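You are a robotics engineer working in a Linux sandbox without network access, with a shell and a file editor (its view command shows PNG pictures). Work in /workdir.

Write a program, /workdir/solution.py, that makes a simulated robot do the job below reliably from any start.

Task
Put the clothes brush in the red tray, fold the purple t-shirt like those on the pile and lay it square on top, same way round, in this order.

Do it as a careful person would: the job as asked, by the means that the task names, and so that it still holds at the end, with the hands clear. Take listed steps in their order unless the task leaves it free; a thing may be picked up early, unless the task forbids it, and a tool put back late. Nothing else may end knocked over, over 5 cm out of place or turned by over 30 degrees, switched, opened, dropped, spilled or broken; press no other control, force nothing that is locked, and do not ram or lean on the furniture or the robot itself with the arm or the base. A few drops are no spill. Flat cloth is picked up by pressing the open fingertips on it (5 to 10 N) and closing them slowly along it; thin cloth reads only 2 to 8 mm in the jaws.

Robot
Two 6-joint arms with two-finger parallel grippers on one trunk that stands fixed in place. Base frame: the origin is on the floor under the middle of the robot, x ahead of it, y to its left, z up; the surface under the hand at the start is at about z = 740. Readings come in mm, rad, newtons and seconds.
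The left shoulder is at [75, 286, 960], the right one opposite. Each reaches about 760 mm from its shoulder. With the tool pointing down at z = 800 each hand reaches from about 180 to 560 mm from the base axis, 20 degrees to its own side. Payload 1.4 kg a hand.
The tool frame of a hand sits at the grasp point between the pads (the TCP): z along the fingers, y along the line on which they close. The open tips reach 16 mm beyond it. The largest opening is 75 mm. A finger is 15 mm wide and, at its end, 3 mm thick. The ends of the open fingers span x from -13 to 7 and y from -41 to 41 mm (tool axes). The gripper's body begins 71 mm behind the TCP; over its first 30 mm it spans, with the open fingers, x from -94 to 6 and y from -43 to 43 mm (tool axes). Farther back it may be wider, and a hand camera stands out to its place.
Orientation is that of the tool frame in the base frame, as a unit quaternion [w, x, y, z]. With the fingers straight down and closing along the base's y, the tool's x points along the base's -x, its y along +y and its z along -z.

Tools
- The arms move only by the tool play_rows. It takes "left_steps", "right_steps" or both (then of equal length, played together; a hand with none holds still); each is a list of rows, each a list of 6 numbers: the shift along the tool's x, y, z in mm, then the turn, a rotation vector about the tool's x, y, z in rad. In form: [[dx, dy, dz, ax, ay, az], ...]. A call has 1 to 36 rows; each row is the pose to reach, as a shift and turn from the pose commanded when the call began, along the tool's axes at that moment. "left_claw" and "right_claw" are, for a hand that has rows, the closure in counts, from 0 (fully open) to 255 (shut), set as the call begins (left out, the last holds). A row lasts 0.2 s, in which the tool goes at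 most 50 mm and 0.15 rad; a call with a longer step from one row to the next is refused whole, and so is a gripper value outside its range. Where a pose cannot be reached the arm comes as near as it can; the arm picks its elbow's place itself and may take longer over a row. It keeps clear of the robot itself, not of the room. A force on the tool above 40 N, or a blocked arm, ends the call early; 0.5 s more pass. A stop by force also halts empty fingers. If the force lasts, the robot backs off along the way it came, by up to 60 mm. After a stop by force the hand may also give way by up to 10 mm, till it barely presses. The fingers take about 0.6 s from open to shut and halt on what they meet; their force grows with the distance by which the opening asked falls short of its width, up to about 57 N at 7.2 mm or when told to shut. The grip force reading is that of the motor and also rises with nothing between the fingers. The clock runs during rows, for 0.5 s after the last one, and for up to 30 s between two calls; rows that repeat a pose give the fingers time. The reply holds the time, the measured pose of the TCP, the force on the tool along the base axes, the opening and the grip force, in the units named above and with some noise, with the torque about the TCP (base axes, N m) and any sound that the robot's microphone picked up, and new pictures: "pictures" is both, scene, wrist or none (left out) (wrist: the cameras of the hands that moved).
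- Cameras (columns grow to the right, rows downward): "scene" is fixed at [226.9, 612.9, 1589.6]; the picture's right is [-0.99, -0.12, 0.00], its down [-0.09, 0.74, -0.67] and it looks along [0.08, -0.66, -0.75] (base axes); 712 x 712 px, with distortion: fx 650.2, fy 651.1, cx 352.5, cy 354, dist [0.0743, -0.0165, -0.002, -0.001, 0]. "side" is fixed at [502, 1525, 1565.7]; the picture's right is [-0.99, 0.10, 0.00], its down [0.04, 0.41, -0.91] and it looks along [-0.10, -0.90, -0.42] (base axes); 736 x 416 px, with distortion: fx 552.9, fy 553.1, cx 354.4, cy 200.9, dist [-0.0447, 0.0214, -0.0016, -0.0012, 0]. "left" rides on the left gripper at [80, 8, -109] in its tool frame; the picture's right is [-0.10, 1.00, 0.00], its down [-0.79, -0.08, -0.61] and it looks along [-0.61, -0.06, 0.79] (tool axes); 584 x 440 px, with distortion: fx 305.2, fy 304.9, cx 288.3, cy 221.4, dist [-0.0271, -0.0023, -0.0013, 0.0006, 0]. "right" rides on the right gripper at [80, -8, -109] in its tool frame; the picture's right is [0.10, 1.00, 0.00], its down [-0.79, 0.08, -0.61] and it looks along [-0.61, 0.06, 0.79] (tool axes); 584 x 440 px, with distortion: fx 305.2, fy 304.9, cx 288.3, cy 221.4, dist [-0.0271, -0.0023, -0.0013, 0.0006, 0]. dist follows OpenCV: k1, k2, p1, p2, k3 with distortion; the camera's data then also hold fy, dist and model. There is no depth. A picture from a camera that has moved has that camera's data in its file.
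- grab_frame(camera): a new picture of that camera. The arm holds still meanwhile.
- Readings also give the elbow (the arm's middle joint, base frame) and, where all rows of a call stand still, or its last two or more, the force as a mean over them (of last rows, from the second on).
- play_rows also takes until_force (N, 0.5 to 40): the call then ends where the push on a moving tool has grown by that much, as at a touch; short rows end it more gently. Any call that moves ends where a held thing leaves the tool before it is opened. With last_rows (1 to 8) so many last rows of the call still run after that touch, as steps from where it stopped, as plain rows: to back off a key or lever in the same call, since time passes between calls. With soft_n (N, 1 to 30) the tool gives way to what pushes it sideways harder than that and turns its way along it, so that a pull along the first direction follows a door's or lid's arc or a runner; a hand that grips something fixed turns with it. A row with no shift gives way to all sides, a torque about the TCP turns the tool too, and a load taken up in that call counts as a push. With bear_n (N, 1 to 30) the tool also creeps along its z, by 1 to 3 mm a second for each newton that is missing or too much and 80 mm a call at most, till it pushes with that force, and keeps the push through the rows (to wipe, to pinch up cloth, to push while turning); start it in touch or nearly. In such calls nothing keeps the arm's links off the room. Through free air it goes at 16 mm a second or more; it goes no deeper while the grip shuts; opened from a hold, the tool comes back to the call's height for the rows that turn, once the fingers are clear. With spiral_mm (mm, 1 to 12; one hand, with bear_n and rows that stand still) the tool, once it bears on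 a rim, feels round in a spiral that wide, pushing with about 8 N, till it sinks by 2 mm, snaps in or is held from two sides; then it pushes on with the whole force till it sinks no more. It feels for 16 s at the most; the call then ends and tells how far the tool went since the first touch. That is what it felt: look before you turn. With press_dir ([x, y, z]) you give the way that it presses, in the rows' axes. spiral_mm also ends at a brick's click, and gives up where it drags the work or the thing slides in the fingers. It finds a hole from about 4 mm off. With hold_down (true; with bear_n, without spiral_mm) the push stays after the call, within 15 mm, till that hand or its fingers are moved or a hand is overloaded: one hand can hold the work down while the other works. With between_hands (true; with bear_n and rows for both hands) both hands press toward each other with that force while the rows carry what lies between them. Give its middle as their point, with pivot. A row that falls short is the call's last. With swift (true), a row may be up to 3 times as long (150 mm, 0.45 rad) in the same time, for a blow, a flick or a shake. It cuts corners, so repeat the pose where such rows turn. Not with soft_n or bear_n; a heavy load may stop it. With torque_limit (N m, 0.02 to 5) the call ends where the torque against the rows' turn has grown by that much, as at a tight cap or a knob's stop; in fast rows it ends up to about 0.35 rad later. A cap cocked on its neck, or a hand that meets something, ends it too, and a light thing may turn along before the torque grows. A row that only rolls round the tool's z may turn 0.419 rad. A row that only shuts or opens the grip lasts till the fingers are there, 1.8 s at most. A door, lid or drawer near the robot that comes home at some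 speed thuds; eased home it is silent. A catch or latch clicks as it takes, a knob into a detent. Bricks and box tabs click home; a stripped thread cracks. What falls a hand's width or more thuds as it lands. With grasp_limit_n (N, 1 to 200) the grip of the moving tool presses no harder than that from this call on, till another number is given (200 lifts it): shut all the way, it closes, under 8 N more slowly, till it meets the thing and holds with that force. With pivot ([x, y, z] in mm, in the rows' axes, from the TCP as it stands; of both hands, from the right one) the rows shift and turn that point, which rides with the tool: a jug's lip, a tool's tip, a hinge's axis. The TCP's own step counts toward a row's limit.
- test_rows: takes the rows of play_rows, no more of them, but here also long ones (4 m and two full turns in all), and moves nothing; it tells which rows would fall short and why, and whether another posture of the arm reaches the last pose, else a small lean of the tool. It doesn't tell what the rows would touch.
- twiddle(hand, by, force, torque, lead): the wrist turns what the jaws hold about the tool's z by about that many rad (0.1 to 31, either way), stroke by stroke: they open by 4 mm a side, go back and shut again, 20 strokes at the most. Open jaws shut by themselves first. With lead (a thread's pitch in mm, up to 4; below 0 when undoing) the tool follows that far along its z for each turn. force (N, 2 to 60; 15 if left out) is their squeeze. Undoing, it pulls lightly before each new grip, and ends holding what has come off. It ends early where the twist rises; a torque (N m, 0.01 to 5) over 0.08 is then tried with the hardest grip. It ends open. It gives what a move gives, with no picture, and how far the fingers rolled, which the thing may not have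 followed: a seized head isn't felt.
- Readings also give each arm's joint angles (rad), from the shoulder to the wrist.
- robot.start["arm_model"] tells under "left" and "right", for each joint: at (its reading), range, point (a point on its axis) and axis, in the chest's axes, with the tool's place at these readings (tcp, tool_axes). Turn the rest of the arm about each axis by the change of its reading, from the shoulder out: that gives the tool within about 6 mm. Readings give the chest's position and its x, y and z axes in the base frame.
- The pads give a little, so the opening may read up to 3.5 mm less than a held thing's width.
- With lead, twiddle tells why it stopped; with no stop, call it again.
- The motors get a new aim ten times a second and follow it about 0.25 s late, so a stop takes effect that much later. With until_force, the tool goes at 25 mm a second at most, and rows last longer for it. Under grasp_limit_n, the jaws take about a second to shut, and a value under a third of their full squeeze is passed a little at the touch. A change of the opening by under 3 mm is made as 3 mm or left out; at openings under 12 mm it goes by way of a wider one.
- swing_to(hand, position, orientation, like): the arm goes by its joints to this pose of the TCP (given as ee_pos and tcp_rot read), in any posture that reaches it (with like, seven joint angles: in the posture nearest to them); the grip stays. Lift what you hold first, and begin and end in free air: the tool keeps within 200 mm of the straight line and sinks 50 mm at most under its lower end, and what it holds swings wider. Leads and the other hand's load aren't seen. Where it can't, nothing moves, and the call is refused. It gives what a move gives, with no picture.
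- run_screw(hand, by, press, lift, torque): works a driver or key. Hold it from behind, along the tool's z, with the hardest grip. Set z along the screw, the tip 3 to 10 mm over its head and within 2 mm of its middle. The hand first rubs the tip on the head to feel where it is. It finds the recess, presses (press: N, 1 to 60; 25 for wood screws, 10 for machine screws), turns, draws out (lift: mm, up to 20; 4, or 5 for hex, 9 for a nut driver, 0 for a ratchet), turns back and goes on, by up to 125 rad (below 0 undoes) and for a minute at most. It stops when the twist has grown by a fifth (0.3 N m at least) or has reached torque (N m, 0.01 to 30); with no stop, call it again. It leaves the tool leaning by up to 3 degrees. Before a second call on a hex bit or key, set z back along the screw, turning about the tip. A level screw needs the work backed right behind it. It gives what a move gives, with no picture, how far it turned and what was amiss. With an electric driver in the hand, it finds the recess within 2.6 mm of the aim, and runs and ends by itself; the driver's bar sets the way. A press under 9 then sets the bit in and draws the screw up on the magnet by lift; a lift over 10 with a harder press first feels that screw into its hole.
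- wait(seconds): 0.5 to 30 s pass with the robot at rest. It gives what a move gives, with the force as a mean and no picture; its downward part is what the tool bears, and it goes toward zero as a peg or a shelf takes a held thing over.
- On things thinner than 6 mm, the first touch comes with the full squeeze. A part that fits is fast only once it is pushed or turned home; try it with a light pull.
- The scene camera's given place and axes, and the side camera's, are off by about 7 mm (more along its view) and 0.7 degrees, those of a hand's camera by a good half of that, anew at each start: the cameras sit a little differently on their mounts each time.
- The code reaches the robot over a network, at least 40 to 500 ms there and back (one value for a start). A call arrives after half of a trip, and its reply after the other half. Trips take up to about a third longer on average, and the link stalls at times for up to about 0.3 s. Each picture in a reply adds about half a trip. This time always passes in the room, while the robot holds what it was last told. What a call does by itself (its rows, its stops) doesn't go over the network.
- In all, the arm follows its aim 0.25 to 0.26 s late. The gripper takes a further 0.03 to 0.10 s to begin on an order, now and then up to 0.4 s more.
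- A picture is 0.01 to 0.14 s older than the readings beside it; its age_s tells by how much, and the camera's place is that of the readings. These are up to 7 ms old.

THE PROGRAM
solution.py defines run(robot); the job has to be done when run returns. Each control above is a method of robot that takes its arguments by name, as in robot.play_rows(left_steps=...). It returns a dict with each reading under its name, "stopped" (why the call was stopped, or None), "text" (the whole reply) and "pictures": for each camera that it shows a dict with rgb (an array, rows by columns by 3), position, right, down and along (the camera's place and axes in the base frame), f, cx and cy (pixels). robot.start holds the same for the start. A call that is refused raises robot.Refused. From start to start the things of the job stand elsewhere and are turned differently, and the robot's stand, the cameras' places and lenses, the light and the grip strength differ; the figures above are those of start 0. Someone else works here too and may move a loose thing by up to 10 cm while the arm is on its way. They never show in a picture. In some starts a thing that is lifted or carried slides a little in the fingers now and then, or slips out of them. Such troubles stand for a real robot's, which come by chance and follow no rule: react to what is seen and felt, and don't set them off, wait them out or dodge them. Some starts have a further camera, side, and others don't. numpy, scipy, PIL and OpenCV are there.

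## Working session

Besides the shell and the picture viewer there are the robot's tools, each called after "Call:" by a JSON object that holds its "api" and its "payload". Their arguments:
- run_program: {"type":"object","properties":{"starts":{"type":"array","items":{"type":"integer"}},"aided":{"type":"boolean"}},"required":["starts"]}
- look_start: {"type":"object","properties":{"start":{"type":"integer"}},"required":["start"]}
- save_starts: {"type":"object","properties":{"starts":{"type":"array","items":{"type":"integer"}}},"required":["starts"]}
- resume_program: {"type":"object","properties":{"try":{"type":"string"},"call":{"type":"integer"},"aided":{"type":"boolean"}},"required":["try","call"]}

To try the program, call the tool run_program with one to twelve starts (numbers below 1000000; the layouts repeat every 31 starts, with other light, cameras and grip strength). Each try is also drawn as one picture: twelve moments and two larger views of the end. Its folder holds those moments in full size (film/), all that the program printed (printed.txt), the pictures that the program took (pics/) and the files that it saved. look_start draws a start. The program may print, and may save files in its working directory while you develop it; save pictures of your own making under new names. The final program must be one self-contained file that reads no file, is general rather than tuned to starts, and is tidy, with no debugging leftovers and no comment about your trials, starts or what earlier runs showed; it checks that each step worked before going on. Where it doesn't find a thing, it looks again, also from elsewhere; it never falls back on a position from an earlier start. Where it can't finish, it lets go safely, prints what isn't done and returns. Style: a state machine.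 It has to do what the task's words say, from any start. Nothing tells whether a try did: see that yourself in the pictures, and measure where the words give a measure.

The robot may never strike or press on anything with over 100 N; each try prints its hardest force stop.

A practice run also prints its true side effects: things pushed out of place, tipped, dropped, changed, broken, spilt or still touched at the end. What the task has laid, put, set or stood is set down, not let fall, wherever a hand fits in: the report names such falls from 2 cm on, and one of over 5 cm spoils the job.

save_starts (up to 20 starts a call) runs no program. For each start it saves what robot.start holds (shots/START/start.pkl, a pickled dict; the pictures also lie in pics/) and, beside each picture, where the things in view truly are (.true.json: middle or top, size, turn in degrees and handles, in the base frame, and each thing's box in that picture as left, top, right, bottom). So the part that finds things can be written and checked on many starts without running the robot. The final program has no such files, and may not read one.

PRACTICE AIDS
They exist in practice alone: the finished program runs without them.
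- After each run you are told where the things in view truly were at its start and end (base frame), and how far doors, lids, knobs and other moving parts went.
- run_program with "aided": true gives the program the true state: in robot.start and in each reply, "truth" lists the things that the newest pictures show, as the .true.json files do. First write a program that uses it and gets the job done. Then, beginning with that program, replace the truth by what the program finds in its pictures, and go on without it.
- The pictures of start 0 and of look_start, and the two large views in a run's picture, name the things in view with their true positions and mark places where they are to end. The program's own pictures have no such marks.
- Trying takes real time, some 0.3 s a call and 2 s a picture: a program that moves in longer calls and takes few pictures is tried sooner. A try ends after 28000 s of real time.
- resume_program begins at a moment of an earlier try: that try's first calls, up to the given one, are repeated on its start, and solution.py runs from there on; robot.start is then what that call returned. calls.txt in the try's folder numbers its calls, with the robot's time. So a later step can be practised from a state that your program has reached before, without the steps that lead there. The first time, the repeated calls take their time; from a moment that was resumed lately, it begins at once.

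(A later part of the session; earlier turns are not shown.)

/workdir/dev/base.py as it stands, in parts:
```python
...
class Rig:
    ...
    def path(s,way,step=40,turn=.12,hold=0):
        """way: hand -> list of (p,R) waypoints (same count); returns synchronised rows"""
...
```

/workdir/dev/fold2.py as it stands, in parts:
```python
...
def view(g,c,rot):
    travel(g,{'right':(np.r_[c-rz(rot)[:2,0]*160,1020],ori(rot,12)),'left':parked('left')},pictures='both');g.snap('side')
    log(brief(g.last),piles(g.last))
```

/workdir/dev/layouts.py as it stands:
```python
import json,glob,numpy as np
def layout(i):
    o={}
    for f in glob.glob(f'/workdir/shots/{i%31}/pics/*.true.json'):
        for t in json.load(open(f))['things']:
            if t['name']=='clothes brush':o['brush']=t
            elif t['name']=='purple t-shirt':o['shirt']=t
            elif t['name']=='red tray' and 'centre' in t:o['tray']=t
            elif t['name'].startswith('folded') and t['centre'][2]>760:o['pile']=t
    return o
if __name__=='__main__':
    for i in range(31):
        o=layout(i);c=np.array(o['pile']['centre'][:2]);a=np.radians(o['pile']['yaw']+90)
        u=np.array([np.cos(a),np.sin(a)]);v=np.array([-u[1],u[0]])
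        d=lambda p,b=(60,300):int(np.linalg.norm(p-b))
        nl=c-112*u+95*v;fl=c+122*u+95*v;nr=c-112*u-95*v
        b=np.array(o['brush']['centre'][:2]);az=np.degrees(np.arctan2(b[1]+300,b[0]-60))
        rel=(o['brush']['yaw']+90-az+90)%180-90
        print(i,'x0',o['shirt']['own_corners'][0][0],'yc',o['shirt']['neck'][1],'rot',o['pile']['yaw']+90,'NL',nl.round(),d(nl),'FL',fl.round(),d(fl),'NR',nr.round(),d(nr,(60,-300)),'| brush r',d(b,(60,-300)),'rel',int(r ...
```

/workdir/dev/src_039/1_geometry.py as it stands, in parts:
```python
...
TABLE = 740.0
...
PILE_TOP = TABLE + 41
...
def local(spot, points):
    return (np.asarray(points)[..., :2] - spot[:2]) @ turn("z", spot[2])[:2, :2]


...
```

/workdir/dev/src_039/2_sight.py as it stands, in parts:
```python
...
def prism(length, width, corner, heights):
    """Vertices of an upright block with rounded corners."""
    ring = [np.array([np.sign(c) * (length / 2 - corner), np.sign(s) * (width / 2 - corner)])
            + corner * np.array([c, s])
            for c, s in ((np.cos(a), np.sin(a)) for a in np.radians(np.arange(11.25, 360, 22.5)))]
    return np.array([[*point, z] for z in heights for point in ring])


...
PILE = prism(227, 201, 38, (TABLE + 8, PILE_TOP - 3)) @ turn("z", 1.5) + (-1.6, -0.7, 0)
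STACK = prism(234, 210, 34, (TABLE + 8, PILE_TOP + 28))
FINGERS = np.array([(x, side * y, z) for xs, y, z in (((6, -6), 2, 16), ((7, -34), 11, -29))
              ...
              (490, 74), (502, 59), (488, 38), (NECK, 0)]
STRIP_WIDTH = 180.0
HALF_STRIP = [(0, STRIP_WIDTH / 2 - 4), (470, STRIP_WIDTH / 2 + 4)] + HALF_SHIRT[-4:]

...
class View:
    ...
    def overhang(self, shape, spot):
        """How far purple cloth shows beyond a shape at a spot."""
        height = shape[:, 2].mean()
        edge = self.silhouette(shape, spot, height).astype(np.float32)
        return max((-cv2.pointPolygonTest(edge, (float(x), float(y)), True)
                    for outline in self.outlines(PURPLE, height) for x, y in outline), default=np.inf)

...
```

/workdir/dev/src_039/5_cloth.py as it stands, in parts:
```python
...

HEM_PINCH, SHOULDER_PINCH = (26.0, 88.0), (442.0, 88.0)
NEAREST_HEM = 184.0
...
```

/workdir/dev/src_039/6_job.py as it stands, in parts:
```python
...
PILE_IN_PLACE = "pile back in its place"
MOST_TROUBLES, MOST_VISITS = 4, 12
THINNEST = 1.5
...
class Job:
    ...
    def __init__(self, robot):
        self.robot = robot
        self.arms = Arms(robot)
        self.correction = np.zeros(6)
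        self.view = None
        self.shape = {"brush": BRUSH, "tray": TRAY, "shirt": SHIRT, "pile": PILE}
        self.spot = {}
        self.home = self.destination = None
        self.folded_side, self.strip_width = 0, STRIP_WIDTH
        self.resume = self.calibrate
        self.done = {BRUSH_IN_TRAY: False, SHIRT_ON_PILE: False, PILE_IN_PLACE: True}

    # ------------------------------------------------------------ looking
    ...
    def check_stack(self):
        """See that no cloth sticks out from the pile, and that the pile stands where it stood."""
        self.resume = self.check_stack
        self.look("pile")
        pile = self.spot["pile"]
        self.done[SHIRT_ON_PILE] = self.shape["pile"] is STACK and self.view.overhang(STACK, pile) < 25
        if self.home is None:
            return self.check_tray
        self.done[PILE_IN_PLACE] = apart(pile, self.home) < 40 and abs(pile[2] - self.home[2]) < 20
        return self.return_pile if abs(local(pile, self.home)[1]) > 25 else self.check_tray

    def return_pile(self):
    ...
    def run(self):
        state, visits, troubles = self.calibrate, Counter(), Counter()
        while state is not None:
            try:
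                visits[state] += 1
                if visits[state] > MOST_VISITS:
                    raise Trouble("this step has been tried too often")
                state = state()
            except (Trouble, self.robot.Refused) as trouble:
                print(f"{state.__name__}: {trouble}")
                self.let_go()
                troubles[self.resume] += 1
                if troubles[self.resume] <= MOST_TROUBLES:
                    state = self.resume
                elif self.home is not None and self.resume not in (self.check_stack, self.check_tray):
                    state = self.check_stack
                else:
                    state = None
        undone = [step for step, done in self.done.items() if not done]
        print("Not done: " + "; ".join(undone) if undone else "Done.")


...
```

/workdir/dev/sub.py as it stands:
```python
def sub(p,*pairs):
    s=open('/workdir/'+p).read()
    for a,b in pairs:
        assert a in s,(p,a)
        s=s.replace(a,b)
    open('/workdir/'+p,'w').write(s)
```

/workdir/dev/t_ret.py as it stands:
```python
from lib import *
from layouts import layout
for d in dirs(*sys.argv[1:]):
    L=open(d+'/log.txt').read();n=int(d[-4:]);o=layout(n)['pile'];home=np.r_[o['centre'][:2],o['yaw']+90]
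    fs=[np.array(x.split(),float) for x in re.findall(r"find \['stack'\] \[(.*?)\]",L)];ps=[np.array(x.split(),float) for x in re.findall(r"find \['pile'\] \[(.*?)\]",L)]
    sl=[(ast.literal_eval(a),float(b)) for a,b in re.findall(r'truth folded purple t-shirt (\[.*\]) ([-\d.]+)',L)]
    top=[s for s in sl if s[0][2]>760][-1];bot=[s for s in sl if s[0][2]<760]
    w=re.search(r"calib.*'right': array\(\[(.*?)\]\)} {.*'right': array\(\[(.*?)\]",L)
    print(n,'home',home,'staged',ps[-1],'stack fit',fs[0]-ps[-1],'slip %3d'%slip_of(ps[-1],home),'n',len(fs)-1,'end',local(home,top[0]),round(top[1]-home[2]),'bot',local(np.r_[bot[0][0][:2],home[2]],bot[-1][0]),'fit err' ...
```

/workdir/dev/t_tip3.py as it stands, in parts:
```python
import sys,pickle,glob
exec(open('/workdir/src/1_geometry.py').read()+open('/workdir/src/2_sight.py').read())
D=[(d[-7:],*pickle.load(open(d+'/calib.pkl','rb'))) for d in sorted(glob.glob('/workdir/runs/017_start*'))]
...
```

View /workdir/view/a.png

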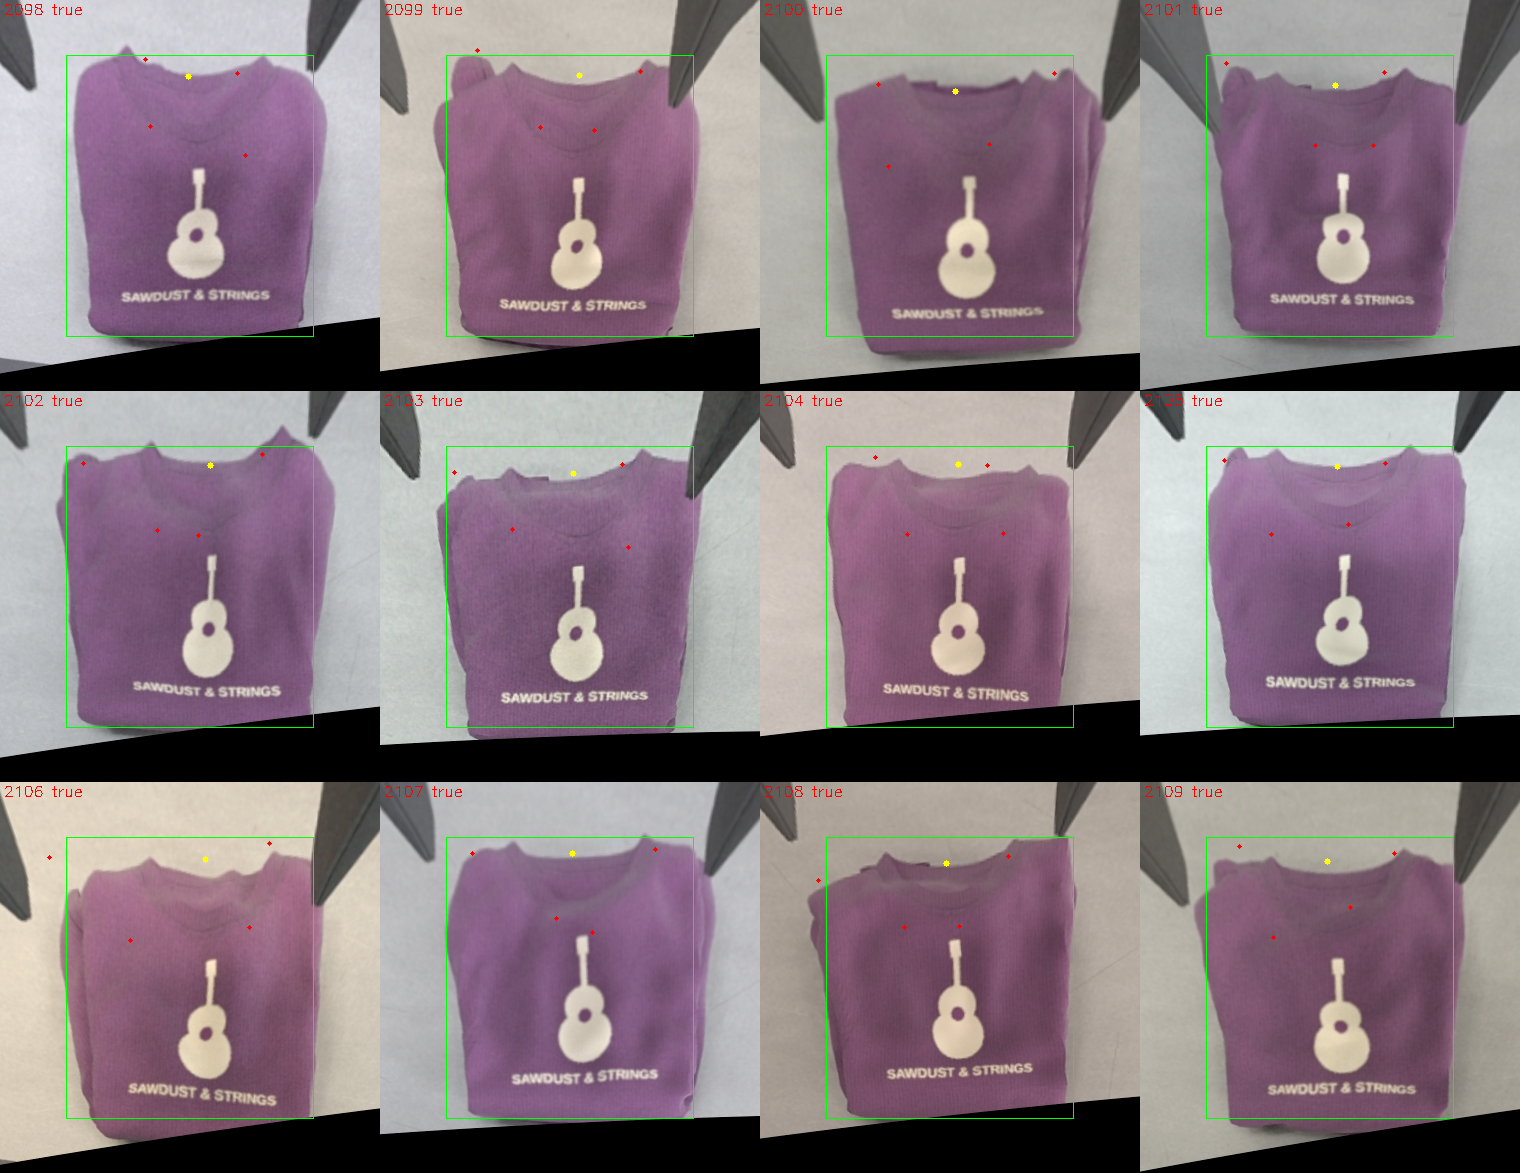

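```bash
cd /workdir; cat > /tmp/e.py <<'E'
import sys;sys.path.insert(0,'dev')
from sub import sub
sub('src/2_sight.py',
("STACK = prism(234, 210, 34, (TABLE + 8, PILE_TOP + 28))","STACK = np.r_[PILE, prism(230, 203, 30, (PILE_TOP + 19,)) + (-6, 0, 0)]"),
("STRIP_WIDTH = 180.0","STRIP_WIDTH = 176.0"),
("HALF_STRIP = [(0, STRIP_WIDTH / 2 - 4), (470, STRIP_WIDTH / 2 + 4)]","HALF_STRIP = [(0, STRIP_WIDTH / 2 - 6), (470, STRIP_WIDTH / 2 + 6)]"))
sub('src/5_cloth.py',("(26.0, 88.0), (442.0, 88.0)","(26.0, 79.0), (442.0, 88.0)"))
sub('src/6_job.py',
("MOST_TROUBLES, MOST_VISITS = 4, 12","MOST_TROUBLES, MOST_VISITS, MOST_RETURNS = 4, 12, 3"),
("        self.resume = self.calibrate\n","        self.resume = self.calibrate\n        self.visits = Counter()\n"),
("self.view.overhang(STACK, pile) < 25","self.view.overhang(STACK, pile) < 22"),
("""        return self.return_pile if abs(local(pile, self.home)[1]) > 25 else self.check_tray
""","""        if abs(local(pile, self.home)[1]) > 25 and self.visits[self.return_pile] < MOST_RETURNS:
            return self.return_pile
        return self.check_tray
"""),
("""        state, visits, troubles = self.calibrate, Counter(), Counter()
        while state is not None:
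            try:
                visits[state] += 1
                if visits[state] > MOST_VISITS:
                    raise""","""        state, troubles = self.calibrate, Counter()
        while state is not None:
            try:
                self.visits[state] += 1
                if self.visits[state] > MOST_VISITS:
                    troubles[self.resume] = MOST_TROUBLES
                    raise"""))
E
python3 /tmp/e.py; dev/build.sh exp039; timeout 550 python3 dev/fake.py 2>&1 | tail -8
```

```text
1404 solution.py
27 Done.
t 236.9
28 Done.
t 233.3
29 Done.
t 238.1
30 Done.
t 239.9
```

Call:
{"api": "run_program", "payload": {"starts": [2110,2111,2112,2113,2114,2115,2116,2117,2118,2119,2120,2121], "aided": true}}

```text
start 2110: the program ran to its end; ended at 250 s after 122 calls; force stops 0; side effects: none; picture: runs/040_start2110/film.png
truly, at the start (base frame, mm): clothes brush middle [612.0, -432.0, 757.0], turned -29.0 degrees; red tray top [315.0, 295.0, 744.0], turned -90.0 degrees; purple t-shirt middle [444.0, -40.0, 742.0], its own corners (two of the hem, then the upper outer ends) [[184.0, 142.0, 742.0], [184.0, -222.0, 743.0], [571.0, -315.0, 743.0], [571.0, 234.0, 743.0]], the middle of its top edge [668.0, -40.0, 742.0], 100% lying open; folded purple t-shirt middle [348.0, -462.0, 771.0], turned -90.0 degrees; folded purple t-shirt middle [345.0, -459.0, 750.0], turned -92.0 degrees; red tray middle [315.0, 295.0, 754.0], turned -90.0 degrees
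truly, at the end (base frame, mm): clothes brush middle [313.0, 292.0, 761.0], turned -89.0 degrees; red tray top [315.0, 295.0, 744.0], turned -90.0 degrees; purple t-shirt middle [350.0, -441.0, 793.0], its own corners (two of the hem, then the upper outer ends) [[464.0, -384.0, 787.0], [447.0, -478.0, 798.0], [428.0, -405.0, 793.0], [408.0, -482.0, 790.0]], the middle of its top edge [472.0, -437.0, 783.0], 27% lying open; red tray middle [315.0, 295.0, 754.0], turned -90.0 degrees; folded purple t-shirt middle [361.0, -443.0, 771.0], turned -92.0 degrees; folded purple t-shirt middle [357.0, -450.0, 750.0], turned -94.0 degrees
Done.
t 249.1

start 2111: the program ran to its end; ended at 233 s after 123 calls; force stops 0; side effects: none; picture: runs/040_start2111/film.png
truly, at the start (base frame, mm): clothes brush middle [574.0, -418.0, 757.0], turned 133.0 degrees; red tray top [315.0, 295.0, 744.0], turned -90.0 degrees; purple t-shirt middle [444.0, -40.0, 742.0], its own corners (two of the hem, then the upper outer ends) [[184.0, 142.0, 742.0], [184.0, -222.0, 743.0], [571.0, -315.0, 743.0], [571.0, 234.0, 743.0]], the middle of its top edge [668.0, -40.0, 742.0], 100% lying open; folded purple t-shirt middle [342.0, -473.0, 771.0], turned -92.0 degrees; folded purple t-shirt middle [339.0, -471.0, 750.0], turned -94.0 degrees; red tray middle [315.0, 295.0, 754.0], turned -90.0 degrees
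truly, at the end (base frame, mm): clothes brush middle [316.0, 296.0, 761.0], turned 91.0 degrees; red tray top [315.0, 295.0, 744.0], turned -90.0 degrees; purple t-shirt middle [319.0, -463.0, 793.0], its own corners (two of the hem, then the upper outer ends) [[445.0, -375.0, 786.0], [433.0, -524.0, 786.0], [391.0, -435.0, 799.0], [363.0, -485.0, 791.0]], the middle of its top edge [431.0, -482.0, 784.0], 28% lying open; folded purple t-shirt middle [339.0, -459.0, 771.0], turned -95.0 degrees; folded purple t-shirt middle [336.0, -468.0, 750.0], turned -96.0 degrees; red tray middle [315.0, 295.0, 754.0], turned -90.0 degrees
Done.
t 232.3

start 2112: the program ran to its end; ended at 250 s after 122 calls; force stops 0; side effects: none; picture: runs/040_start2112/film.png
truly, at the start (base frame, mm): clothes brush middle [733.0, -397.0, 757.0], turned 52.0 degrees; red tray top [315.0, 295.0, 744.0], turned -90.0 degrees; purple t-shirt middle [444.0, -40.0, 742.0], its own corners (two of the hem, then the upper outer ends) [[184.0, 142.0, 742.0], [184.0, -222.0, 743.0], [571.0, -315.0, 743.0], [571.0, 234.0, 743.0]], the middle of its top edge [668.0, -40.0, 742.0], 100% lying open; folded purple t-shirt middle [336.0, -460.0, 771.0], turned -90.0 degrees; folded purple t-shirt middle [333.0, -457.0, 750.0], turned -93.0 degrees; red tray middle [315.0, 295.0, 754.0], turned -90.0 degrees
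truly, at the end (base frame, mm): clothes brush middle [310.0, 293.0, 761.0], turned 91.0 degrees; red tray top [315.0, 295.0, 744.0], turned -90.0 degrees; purple t-shirt middle [324.0, -442.0, 793.0], its own corners (two of the hem, then the upper outer ends) [[453.0, -358.0, 794.0], [438.0, -519.0, 786.0], [394.0, -424.0, 793.0], [383.0, -450.0, 786.0]], the middle of its top edge [438.0, -467.0, 783.0], 29% lying open; folded purple t-shirt middle [335.0, -437.0, 771.0], turned -94.0 degrees; folded purple t-shirt middle [331.0, -445.0, 750.0], turned -95.0 degrees; red tray middle [315.0, 295.0, 754.0], turned -90.0 degrees
Done.
t 249.6

start 2113: the program ran to its end; ended at 224 s after 122 calls; force stops 0; side effects: none; picture: runs/040_start2113/film.png
truly, at the start (base frame, mm): clothes brush middle [711.0, -270.0, 757.0], turned -105.0 degrees; red tray top [315.0, 445.0, 744.0], turned -90.0 degrees; purple t-shirt middle [444.0, 110.0, 742.0], its own corners (two of the hem, then the upper outer ends) [[184.0, 292.0, 742.0], [184.0, -72.0, 743.0], [571.0, -165.0, 743.0], [571.0, 384.0, 743.0]], the middle of its top edge [668.0, 110.0, 742.0], 100% lying open; red tray middle [315.0, 445.0, 754.0], turned -90.0 degrees; folded purple t-shirt middle [394.0, -299.0, 771.0], turned -80.0 degrees; folded purple t-shirt middle [394.0, -289.0, 750.0], turned -83.0 degrees
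truly, at the end (base frame, mm): clothes brush middle [320.0, 446.0, 761.0], turned -94.0 degrees; red tray top [315.0, 445.0, 744.0], turned -90.0 degrees; purple t-shirt middle [379.0, -291.0, 793.0], its own corners (two of the hem, then the upper outer ends) [[487.0, -261.0, 786.0], [490.0, -269.0, 790.0], [460.0, -257.0, 794.0], [446.0, -330.0, 796.0]], the middle of its top edge [497.0, -281.0, 788.0], 27% lying open; red tray middle [315.0, 445.0, 754.0], turned -90.0 degrees; folded purple t-shirt middle [393.0, -287.0, 771.0], turned -84.0 degrees; folded purple t-shirt middle [393.0, -285.0, 750.0], turned -86.0 degrees
Done.
t 223.4

start 2114: the program ran to its end; ended at 232 s after 123 calls; force stops 0; side effects: none; picture: runs/040_start2114/film.png
truly, at the start (base frame, mm): clothes brush middle [733.0, -392.0, 757.0], turned -43.0 degrees; red tray top [315.0, 295.0, 744.0], turned -90.0 degrees; purple t-shirt middle [444.0, -40.0, 742.0], its own corners (two of the hem, then the upper outer ends) [[184.0, 142.0, 742.0], [184.0, -222.0, 743.0], [571.0, -315.0, 743.0], [571.0, 234.0, 743.0]], the middle of its top edge [668.0, -40.0, 742.0], 100% lying open; folded purple t-shirt middle [350.0, -420.0, 771.0], turned -99.0 degrees; folded purple t-shirt middle [348.0, -424.0, 750.0], turned -102.0 degrees; red tray middle [315.0, 295.0, 754.0], turned -90.0 degrees
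truly, at the end (base frame, mm): clothes brush middle [317.0, 296.0, 761.0], turned -87.0 degrees; red tray top [315.0, 295.0, 744.0], turned -90.0 degrees; purple t-shirt middle [334.0, -418.0, 793.0], its own corners (two of the hem, then the upper outer ends) [[455.0, -366.0, 787.0], [426.0, -450.0, 790.0], [422.0, -395.0, 791.0], [381.0, -461.0, 791.0]], the middle of its top edge [457.0, -446.0, 783.0], 28% lying open; folded purple t-shirt middle [351.0, -413.0, 771.0], turned -99.0 degrees; folded purple t-shirt middle [347.0, -425.0, 750.0], turned -100.0 degrees; red tray middle [315.0, 295.0, 754.0], turned -90.0 degrees
Done.
t 231.8

start 2115: the program ran to its end; ended at 242 s after 124 calls; force stops 0; side effects: none; picture: runs/040_start2115/film.png
truly, at the start (base frame, mm): clothes brush middle [715.0, -314.0, 757.0], turned 26.0 degrees; red tray top [315.0, 395.0, 744.0], turned -90.0 degrees; purple t-shirt middle [444.0, 60.0, 742.0], its own corners (two of the hem, then the upper outer ends) [[184.0, 242.0, 742.0], [184.0, -122.0, 743.0], [571.0, -215.0, 743.0], [571.0, 334.0, 743.0]], the middle of its top edge [668.0, 60.0, 742.0], 100% lying open; folded purple t-shirt middle [359.0, -349.0, 771.0], turned -88.0 degrees; red tray middle [315.0, 395.0, 754.0], turned -90.0 degrees; folded purple t-shirt middle [357.0, -344.0, 750.0], turned -90.0 degrees
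truly, at the end (base frame, mm): clothes brush middle [316.0, 392.0, 761.0], turned 89.0 degrees; red tray top [315.0, 395.0, 744.0], turned -90.0 degrees; purple t-shirt middle [342.0, -333.0, 792.0], its own corners (two of the hem, then the upper outer ends) [[468.0, -289.0, 789.0], [461.0, -364.0, 786.0], [427.0, -322.0, 788.0], [388.0, -375.0, 799.0]], the middle of its top edge [456.0, -329.0, 790.0], 27% lying open; red tray middle [315.0, 395.0, 754.0], turned -90.0 degrees; folded purple t-shirt middle [353.0, -334.0, 771.0], turned -91.0 degrees; folded purple t-shirt middle [351.0, -338.0, 750.0], turned -92.0 degrees
Done.
t 241.2

start 2116: the program ran to its end; ended at 311 s after 139 calls; force stops 0; side effects: none; picture: runs/040_start2116/film.png
truly, at the start (base frame, mm): clothes brush middle [720.0, -383.0, 757.0], turned -91.0 degrees; red tray top [365.0, 395.0, 744.0], turned -90.0 degrees; purple t-shirt middle [494.0, 60.0, 742.0], its own corners (two of the hem, then the upper outer ends) [[234.0, 242.0, 742.0], [234.0, -122.0, 743.0], [621.0, -215.0, 743.0], [621.0, 334.0, 743.0]], the middle of its top edge [718.0, 60.0, 742.0], 100% lying open; folded purple t-shirt middle [452.0, -374.0, 771.0], turned -76.0 degrees; folded purple t-shirt middle [451.0, -364.0, 750.0], turned -78.0 degrees; red tray middle [365.0, 395.0, 754.0], turned -90.0 degrees
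truly, at the end (base frame, mm): clothes brush middle [362.0, 393.0, 761.0], turned -86.0 degrees; red tray top [365.0, 395.0, 744.0], turned -90.0 degrees; purple t-shirt middle [424.0, -360.0, 793.0], its own corners (two of the hem, then the upper outer ends) [[534.0, -296.0, 786.0], [545.0, -358.0, 786.0], [464.0, -289.0, 791.0], [483.0, -417.0, 800.0]], the middle of its top edge [542.0, -338.0, 786.0], 26% lying open; red tray middle [365.0, 395.0, 754.0], turned -90.0 degrees; folded purple t-shirt middle [440.0, -354.0, 771.0], turned -77.0 degrees; folded purple t-shirt middle [441.0, -353.0, 750.0], turned -78.0 degrees
pass_brush: a finger came down on the brush
Done.
t 309.5

start 2117: the program ran to its end; ended at 258 s after 124 calls; force stops 0; side effects: none; picture: runs/040_start2117/film.png
truly, at the start (base frame, mm): clothes brush middle [736.0, -230.0, 757.0], turned 73.0 degrees; red tray top [315.0, 445.0, 744.0], turned -90.0 degrees; purple t-shirt middle [444.0, 110.0, 742.0], its own corners (two of the hem, then the upper outer ends) [[184.0, 292.0, 742.0], [184.0, -72.0, 743.0], [571.0, -165.0, 743.0], [571.0, 384.0, 743.0]], the middle of its top edge [668.0, 110.0, 742.0], 100% lying open; red tray middle [315.0, 445.0, 754.0], turned -90.0 degrees; folded purple t-shirt middle [341.0, -323.0, 771.0], turned -80.0 degrees; folded purple t-shirt middle [340.0, -313.0, 750.0], turned -82.0 degrees
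truly, at the end (base frame, mm): clothes brush middle [319.0, 440.0, 761.0], turned 94.0 degrees; red tray top [315.0, 445.0, 744.0], turned -90.0 degrees; purple t-shirt middle [341.0, -320.0, 794.0], its own corners (two of the hem, then the upper outer ends) [[453.0, -250.0, 785.0], [469.0, -348.0, 786.0], [379.0, -258.0, 790.0], [403.0, -365.0, 805.0]], the middle of its top edge [454.0, -287.0, 784.0], 26% lying open; red tray middle [315.0, 445.0, 754.0], turned -90.0 degrees; folded purple t-shirt middle [346.0, -317.0, 771.0], turned -80.0 degrees; folded purple t-shirt middle [347.0, -314.0, 750.0], turned -82.0 degrees
Done.
t 257.4

start 2118: the program ran to its end; ended at 225 s after 123 calls; force stops 0; side effects: none; picture: runs/040_start2118/film.png
truly, at the start (base frame, mm): clothes brush middle [643.0, -463.0, 757.0], turned -122.0 degrees; red tray top [315.0, 345.0, 744.0], turned -90.0 degrees; purple t-shirt middle [444.0, 10.0, 742.0], its own corners (two of the hem, then the upper outer ends) [[184.0, 192.0, 742.0], [184.0, -172.0, 743.0], [571.0, -265.0, 743.0], [571.0, 284.0, 743.0]], the middle of its top edge [668.0, 10.0, 742.0], 100% lying open; folded purple t-shirt middle [325.0, -393.0, 771.0], turned -90.0 degrees; folded purple t-shirt middle [322.0, -390.0, 750.0], turned -92.0 degrees; red tray middle [315.0, 345.0, 754.0], turned -90.0 degrees
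truly, at the end (base frame, mm): clothes brush middle [320.0, 347.0, 761.0], turned -90.0 degrees; red tray top [315.0, 345.0, 744.0], turned -90.0 degrees; purple t-shirt middle [314.0, -391.0, 796.0], its own corners (two of the hem, then the upper outer ends) [[450.0, -333.0, 785.0], [417.0, -419.0, 790.0], [392.0, -368.0, 797.0], [373.0, -427.0, 792.0]], the middle of its top edge [427.0, -373.0, 788.0], 27% lying open; folded purple t-shirt middle [326.0, -385.0, 771.0], turned -91.0 degrees; folded purple t-shirt middle [322.0, -392.0, 750.0], turned -93.0 degrees; red tray middle [315.0, 345.0, 754.0], turned -90.0 degrees
Done.
t 224.4

start 2119: the program ran to its end; ended at 262 s after 133 calls; force stops 0; side effects: none; picture: runs/040_start2119/film.png
truly, at the start (base frame, mm): clothes brush middle [647.0, -310.0, 757.0], turned -99.0 degrees; red tray top [365.0, 395.0, 744.0], turned -90.0 degrees; purple t-shirt middle [494.0, 60.0, 742.0], its own corners (two of the hem, then the upper outer ends) [[234.0, 242.0, 742.0], [234.0, -122.0, 743.0], [621.0, -215.0, 743.0], [621.0, 334.0, 743.0]], the middle of its top edge [718.0, 60.0, 742.0], 100% lying open; folded purple t-shirt middle [389.0, -374.0, 771.0], turned -93.0 degrees; folded purple t-shirt middle [386.0, -373.0, 750.0], turned -96.0 degrees; red tray middle [365.0, 395.0, 754.0], turned -90.0 degrees
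truly, at the end (base frame, mm): clothes brush middle [369.0, 395.0, 761.0], turned -89.0 degrees; red tray top [365.0, 395.0, 744.0], turned -90.0 degrees; purple t-shirt middle [374.0, -367.0, 794.0], its own corners (two of the hem, then the upper outer ends) [[487.0, -377.0, 786.0], [485.0, -395.0, 786.0], [443.0, -323.0, 793.0], [409.0, -441.0, 796.0]], the middle of its top edge [494.0, -377.0, 787.0], 25% lying open; red tray middle [365.0, 395.0, 754.0], turned -90.0 degrees; folded purple t-shirt middle [389.0, -361.0, 771.0], turned -97.0 degrees; folded purple t-shirt middle [384.0, -371.0, 750.0], turned -98.0 degrees
Done.
t 260.9

start 2120: the program ran to its end; ended at 263 s after 123 calls; force stops 0; side effects: none; picture: runs/040_start2120/film.png
truly, at the start (base frame, mm): clothes brush middle [601.0, -399.0, 757.0], turned 115.0 degrees; red tray top [315.0, 295.0, 744.0], turned -90.0 degrees; purple t-shirt middle [444.0, -40.0, 742.0], its own corners (two of the hem, then the upper outer ends) [[184.0, 142.0, 742.0], [184.0, -222.0, 743.0], [571.0, -315.0, 743.0], [571.0, 234.0, 743.0]], the middle of its top edge [668.0, -40.0, 742.0], 100% lying open; red tray middle [315.0, 295.0, 754.0], turned -90.0 degrees; folded purple t-shirt middle [360.0, -474.0, 771.0], turned -73.0 degrees; folded purple t-shirt middle [358.0, -465.0, 750.0], turned -75.0 degrees
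truly, at the end (base frame, mm): clothes brush middle [322.0, 293.0, 761.0], turned 98.0 degrees; red tray top [315.0, 295.0, 744.0], turned -90.0 degrees; purple t-shirt middle [348.0, -465.0, 793.0], its own corners (two of the hem, then the upper outer ends) [[448.0, -387.0, 788.0], [443.0, -477.0, 803.0], [418.0, -428.0, 800.0], [423.0, -446.0, 787.0]], the middle of its top edge [467.0, -449.0, 784.0], 28% lying open; folded purple t-shirt middle [358.0, -458.0, 771.0], turned -76.0 degrees; folded purple t-shirt middle [358.0, -458.0, 750.0], turned -76.0 degrees; red tray middle [315.0, 295.0, 754.0], turned -90.0 degrees
Done.
t 261.4

start 2121: the program ran to its end; ended at 232 s after 123 calls; force stops 0; side effects: none; picture: runs/040_start2121/film.png
truly, at the start (base frame, mm): clothes brush middle [619.0, -464.0, 757.0], turned 71.0 degrees; red tray top [315.0, 295.0, 744.0], turned -90.0 degrees; purple t-shirt middle [444.0, -40.0, 742.0], its own corners (two of the hem, then the upper outer ends) [[184.0, 142.0, 742.0], [184.0, -222.0, 743.0], [571.0, -315.0, 743.0], [571.0, 234.0, 743.0]], the middle of its top edge [668.0, -40.0, 742.0], 100% lying open; folded purple t-shirt middle [355.0, -415.0, 771.0], turned -99.0 degrees; folded purple t-shirt middle [353.0, -419.0, 750.0], turned -102.0 degrees; red tray middle [315.0, 295.0, 754.0], turned -90.0 degrees
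truly, at the end (base frame, mm): clothes brush middle [316.0, 300.0, 761.0], turned 90.0 degrees; red tray top [315.0, 295.0, 744.0], turned -90.0 degrees; purple t-shirt middle [351.0, -413.0, 792.0], its own corners (two of the hem, then the upper outer ends) [[481.0, -369.0, 791.0], [447.0, -433.0, 796.0], [434.0, -407.0, 792.0], [415.0, -449.0, 791.0]], the middle of its top edge [464.0, -429.0, 788.0], 27% lying open; folded purple t-shirt middle [366.0, -411.0, 771.0], turned -98.0 degrees; folded purple t-shirt middle [363.0, -420.0, 750.0], turned -101.0 degrees; red tray middle [315.0, 295.0, 754.0], turned -90.0 degrees
Done.
t 231.4
```

```bash
cd /workdir; python3 dev/hems.py 040; python3 dev/t_ret.py 040; python3 dev/widths.py 040; grep -h overhang runs/040*/log.txt | awk '{printf "%d ",$2}'; python3 dev/tops.py 040 >/dev/null
```

```text
040 2110      L strip w 164 v   12   -4 du  -7   7 | end v   63  -30 u  100   88 z 787 798 | 
040 2111      L strip w 198 v   32  -23 du  -9  -2 | end v   98  -50 u  100  101 z 788 786 | 
040 2112      L strip w 186 v   26  -13 du  -2  -2 | end v   96  -63 u  109  111 z 795 789 | 
040 2113      R strip w 143 v  -13   23 du  -6  12 | end v   15    7 u   97   99 z 786 790 | 
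040 2114      L strip w 174 v   23   -1 du  -5   2 | end v   69  -18 u   95   82 z 787 789 | 
040 2115      R strip w 157 v   14    0 du -10   1 | end v   47  -27 u  113  108 z 789 786 | 
040 2116      R strip w 144 v   -4   11 du  -1  10 | end v   37  -25 u  106  101 z 786 786 | 
040 2117      R strip w 148 v   -5   14 du  -6  14 | end v   48  -51 u  116  115 z 786 786 | 
040 2118      L strip w 164 v    7    4 du  -2   1 | end v   61  -25 u  122   92 z 785 791 | 
040 2119      R strip w 144 v   -2   15 du  -4  13 | end v    0  -17 u  100  100 z 786 786 | 
040 2120      L strip w 164 v   15    8 du  -4   5 | end v   55  -30 u  105   80 z 788 803 | 
040 2121      L strip w 161 v   19   -1 du  -9  -2 | end v   57  -10 u  108   82 z 791 796 | 
2110 home [ 348. -462.    0.] staged [ 374.7 -203.1    3.6] stack fit [ 0.5 -0.1  2.5] slip  -7 n 1 end [13. 19.] -2 bot [12.  9.] fit err [-1.7 -1.9  2.9] stops 0   0.  | 0.7,-2.2,-0.8
2111 home [ 342. -473.   -2.] staged [ 377.  -202.    -0.6] stack fit [-4.2 -6.1 -2.7] slip  -6 n 1 end [-3.5 13.9] -3 bot [-3.1  2.9] fit err [ -9.3 -10.5  -4.3] stops 0   0.  | 0.1,-2.5,0.7
2112 home [ 336. -460.    0.] staged [ 377.7 -188.     0.1] stack fit [-2.2 -8.1  0.8] slip  -8 n 1 end [-1. 23.] -4 bot [-2. 12.] fit err [ 1.5 -9.  -0.3] stops 0   0.  | -0.5,-1.4,1.
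2113 home [ 395. -299.   10.] staged [ 388.8 -222.7    7.6] stack fit [-4.6  1.5 -2. ] slip  -4 n 1 end [ 0.1 12.2] -4 bot [-0.3  4.1] fit err [ 0.7  1.8 -1.1] stops 0  0.  | 1.1,-1.4,4.1
2114 home [ 350. -420.   -9.] staged [ 375.9 -207.3    0.9] stack fit [ 1.6 -4.8  2.3] slip  -2 n 1 end [-0.1  7.1] 0 bot [-0.8 -1.1] fit err [ -3.9 -12.6   1.6] stops 0   0.  | 1.9,-0.8,-0.9
2115 home [ 359. -349.    2.] staged [ 364.5 -214.2    3.8] stack fit [ 5.9  5.4 -6.3] slip  -5 n 1 end [-5.5 15.2] -3 bot [-5.8  6.2] fit err [ 6.9  8.5 -6.4] stops 0   0.  | 0.,0.6,0.4
2116 home [ 452. -374.   14.] staged [ 398.  -210.5    9.8] stack fit [-4.4  2.6 -4.3] slip   6 n 1 end [-6.8 22.3] -1 bot [-7.  13.1] fit err [-3.9  7.3 -5.2] stops 0  0.  | -1.2,-1.6,-1.2
2117 home [ 341. -323.   10.] staged [ 349.6 -220.8    8.8] stack fit [ 0.7 -1.6  0.8] slip -14 n 1 end [6. 5.] 0 bot [ 6.7 -2.2] fit err [ 7.8 -7.1  1.4] stops 0   0.  | -1.9,-1.6,0.7
2118 home [ 325. -393.    0.] staged [ 353.6 -209.9    3.1] stack fit [-3.3  2.3 -4.7] slip -10 n 1 end [1. 8.] -1 bot [ 0. -2.] fit err [ 0.5 -3.4 -2.8] stops 0   0.  | 2.1,-3.1,-0.5
2119 home [ 389. -374.   -3.] staged [ 400.  -198.5    0.4] stack fit [-1.7  2.6 -1.6] slip  -2 n 1 end [-0.7 13. ] -4 bot [-2.1  1.9] fit err [ 0.8  1.7 -1.7] stops 0   0.  | -1.6,-2.,0.8
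2120 home [ 360. -474.   17.] staged [ 358.6 -211.2    4.2] stack fit [-1.2 -3.  -2.7] slip -10 n 1 end [ 2.8 15.9] -3 bot [2.  6.7] fit err [ 0.1 -8.8 -1.6] stops 0   0.  | -1.1,-2.3,0.7
2121 home [ 355. -415.   -9.] staged [ 371.6 -207.2    1.7] stack fit [-4.5 -2.8  0.9] slip   0 n 1 end [10.2  5.7] 1 bot [10.   0.6] fit err [-5.4 -5.1 -1.6] stops 0  0.  | 1.3,-0.9,-2.6
      w-95 w-50 w0 w50 w85 | box left right | far near | strip top | out l r far
{
   2110 [ 181  188  201  217  210  218  109 -109  126 -122  171  813   14    6   14] neck [111.  11.]
   2111 [ 194  201  217  229  223  233  108 -125  108 -129  191  813    8   11   12] neck [94. -8.]
   2112 [ 199  212  225  241  249  249  123 -126  129 -123  187  814   20    7   22] neck [105. -14.]
   2113 [ 179  189  205  217  191  218   97 -121  109 -130  169  818    6   10   13] neck [104.  -5.]
   2114 [ 190  195  207  213  199  216   97 -119  115 -125  179  811    5    8    9] neck [111.  -9.]
   2115 [ 188  198  212  218  197  221   97 -124  114 -126  169  808    6    8    8] neck [103.   7.]
   2116 [ 175  184  190  199  203  205   87 -118  117 -132  163  810    4   10   13] neck [103.  -6.]
   2117 [ 181  185  196  203  201  204  105  -99  120 -119  162  817   10    0   10] neck [112.  12.]
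   2118 [ 177  192  204  214  213  215  108 -107  127 -123  176  815    6    5   21] neck [101.  20.]
   2119 [ 177  188  193  201  190  203   88 -115  109 -122  158  816    3    8    9] neck [106.   1.]
   2120 [ 190  197  213  218  199  219  108 -111  109 -125  178  815    8    4    9] neck [109.  -8.]
   2121 [ 186  196  215  225  209  228  112 -116  119 -128  173  813   12    6   12] neck [99. -3.]
   mean [ 185  194  206  216  207  219  103 -116  117 -125  173  814    8    7   13]
12 13 13 19 10 15 14 15 16 20 17 16 12 11 9 7 10 7 9 9 10 18 8 8 
```

View /workdir/view/a.png

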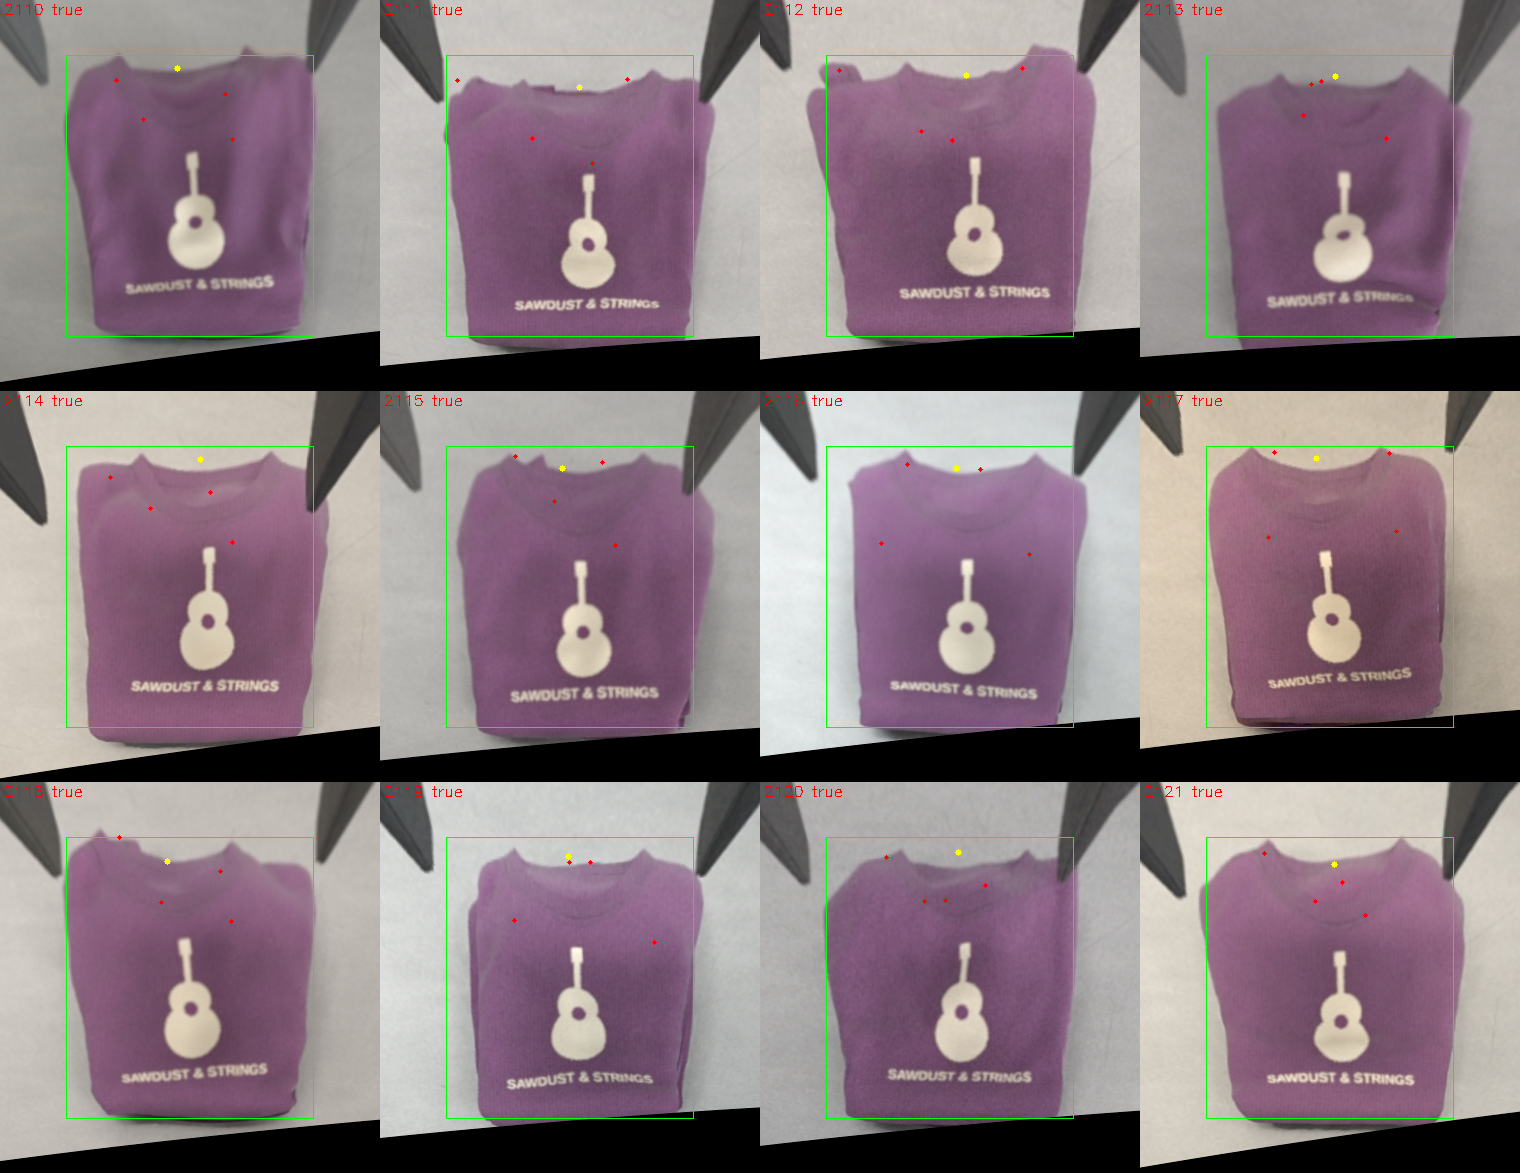

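```bash
cd /workdir; cat dev/creases.py dev/strips.py; python3 dev/creases.py 039 040;  python3 dev/strips.py 040 | tail -3
```

```text
"""creases.py RUN...: the strip's flanks from the true neck (first, second side), and the final corners"""
import sys;sys.path.insert(0,'/workdir/dev')
from lib import *
def flanks(v,T,bands=((400,450),(330,390),(230,280),(20,70))):
    strip=np.array([T['neck'][0]-484,T['neck'][1],0.]);edge=v.cloth_edges()
    ht=4+np.clip(local(strip,edge)[:,:1],0,NECK)/60
    u,w=local(strip,edge+(v.eye[:2]-edge)*ht/(v.eye[2]-CLOTH)).T
    return np.array([[np.percentile(np.r_[s*w[(u>a)&(u<b)&(s*w>40)&(s*w<135)],[]] if np.any((u>a)&(u<b)&(s*w>40)&(s*w<135)) else [np.nan],40) for s in (1,-1)] for a,b in bands])
if __name__=='__main__':
  R=[]
  for d in dirs(*sys.argv[1:]):
    A=looks(d,'find_strip')
    if not A:continue
    v,T,L,f=A[0];full=open(d+'/log.txt').read();s=1 if "['onceL']" in full else -1
    F=flanks(v,T)[:,::s]
    E=[ast.literal_eval(x) for x in re.findall(r'truth shirt (\{.*\})',full.split('STATE fold_onto_pile')[-1])]
    E=[e for e in E if e['top_z']<840]
    out=''
    if E:
        e=E[0];C=np.array(e['corners'])[:,:2];C=C[np.argsort(C[:,0])];far=C[2:][np.argsort(-C[2:,1])];near=C[:2][np.argsort(-C[:2,1])]
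        ax=np.r_[e['neck'][:2],bearing(far.mean(0)-near.mean(0))]
        out='final far %4d %4d near %4d %4d'%(*(local(ax,far)[:,1]*[1,-1])[::s],*(local(ax,near)[:,1]*[1,-1])[::s])
    print(d[-13:-10],d[-4:],'%2d'%s,'draw' if 'STATE draw' in full else '    ',' | '.join('%4.0f %4.0f'%tuple(x) for x in F),out)
"""strips.py RUN [state] [visit]: the shirt seen from above at a look, with the truth"""
import sys;sys.path.insert(0,'/workdir/dev')
from lib import *
st=sys.argv[2] if len(sys.argv)>2 else 'find_strip';k=int(sys.argv[3]) if len(sys.argv)>3 else 0
ims=[];w=150 if st=='find_strip' else 330
for d in dirs(sys.argv[1]):
    A=looks(d,st)
    if not A:continue
    v,T,L,f=A[k];y=T['neck'][1]
    im,px=flat(v,160,720,y-w,y+w,.85 if w==150 else .58,750 if w==150 else 744)
    for c in T['own_corners']:cv2.circle(im,px(c),2,(0,0,255),-1)
    for c in T['corners']:cv2.circle(im,px(c),2,(255,255,0),-1)
    cv2.circle(im,px(T['neck']),2,(0,255,255),-1)
    for s in (-100,100):cv2.line(im,px((160,y+s)),px((720,y+s)),(0,255,0),1)
    m=re.search(r'measure \(array\(\[(.*?)\]\), (?:np.float64\()?([\d.]+)',L)
    label(im,d[-4:]+(' w%.0f c%.0f'%(float(m[2]),float(m[1].split(',')[1])-y) if m else ''));ims.append(im)
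sheet(ims,6 if w==150 else 4)
039 2098  1        87   93 |   78   93 |   75   94 |   67  101 final far   89  114 near   73   99
039 2099 -1 draw   84   89 |   82   88 |   79   84 |   86   85 final far   91  108 near   78   95
039 2100  1        96   91 |   99   90 |  100   85 |   97   81 final far  110  113 near   84   87
039 2101 -1 draw   91   93 |   91   90 |   92   89 |   82   92 final far  103  103 near   85   84
039 2102  1       103   86 |  102   84 |  104   85 |   95   94 final far  127   99 near  112   84
039 2103  1        93   92 |   89   90 |   90   91 |   74   94 final far  118  106 near   89   77
039 2104 -1        84   90 |   82   92 |   80   89 |   81   82 final far   83  114 near   72  103
039 2105  1        94   98 |   86   95 |   86   96 |   92   87 final far   94  111 near   79   96
039 2106  1        87   99 |   81   98 |   79   89 |   82  112 final far  135   86 near  110   61
039 2107  1       104   90 |   97   90 |   97   90 |   94   91 final far   95  119 near   82  106
039 2108  1        95   86 |   91   90 |   87   94 |   83  100 final far  115  103 near  100   88
039 2109 -1        89   85 |   87   81 |   87   81 |   82   83 final far   99  106 near   86   94
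040 2110  1        83   96 |   81   94 |   80   91 |   82   86 final far   91  110 near   76   96
040 2111  1       111   89 |  103   88 |  102   88 |  100   91 final far  112   95 near  101   84
040 2112  1       121   76 |  108   75 |  113   75 |  107   78 final far  129   98 near  105   74
040 2113 -1        97   94 |   93   90 |   86   85 |   78   74 final far  116  110 near   86   80
040 2114  1       103   85 |   98   87 |   94   83 |   89   94 final far  104  101 near   91   88
040 2115 -1        84   96 |   85   87 |   90   87 |   80   71 final far  125   90 near  103   69
040 2116 -1 draw   85   90 |   85   84 |   86   81 |   77   70 final far  100  108 near   80   88
040 2117 -1        85   88 |   84   81 |   84   79 |   69   76 final far  102   92 near   91   81
040 2118  1        80  106 |   73  106 |   69  108 |   62  113 final far   61  124 near   50  113
040 2119 -1 draw   82   85 |   83   81 |   81   79 |   70   78 final far  103   82 near   90   69
040 2120  1        98   94 |   97   88 |   95   90 |   77   86 final far  125   99 near  104   78
040 2121  1        92   97 |   88   90 |   89   88 |   76   86 final far  100  114 near   79   94
```

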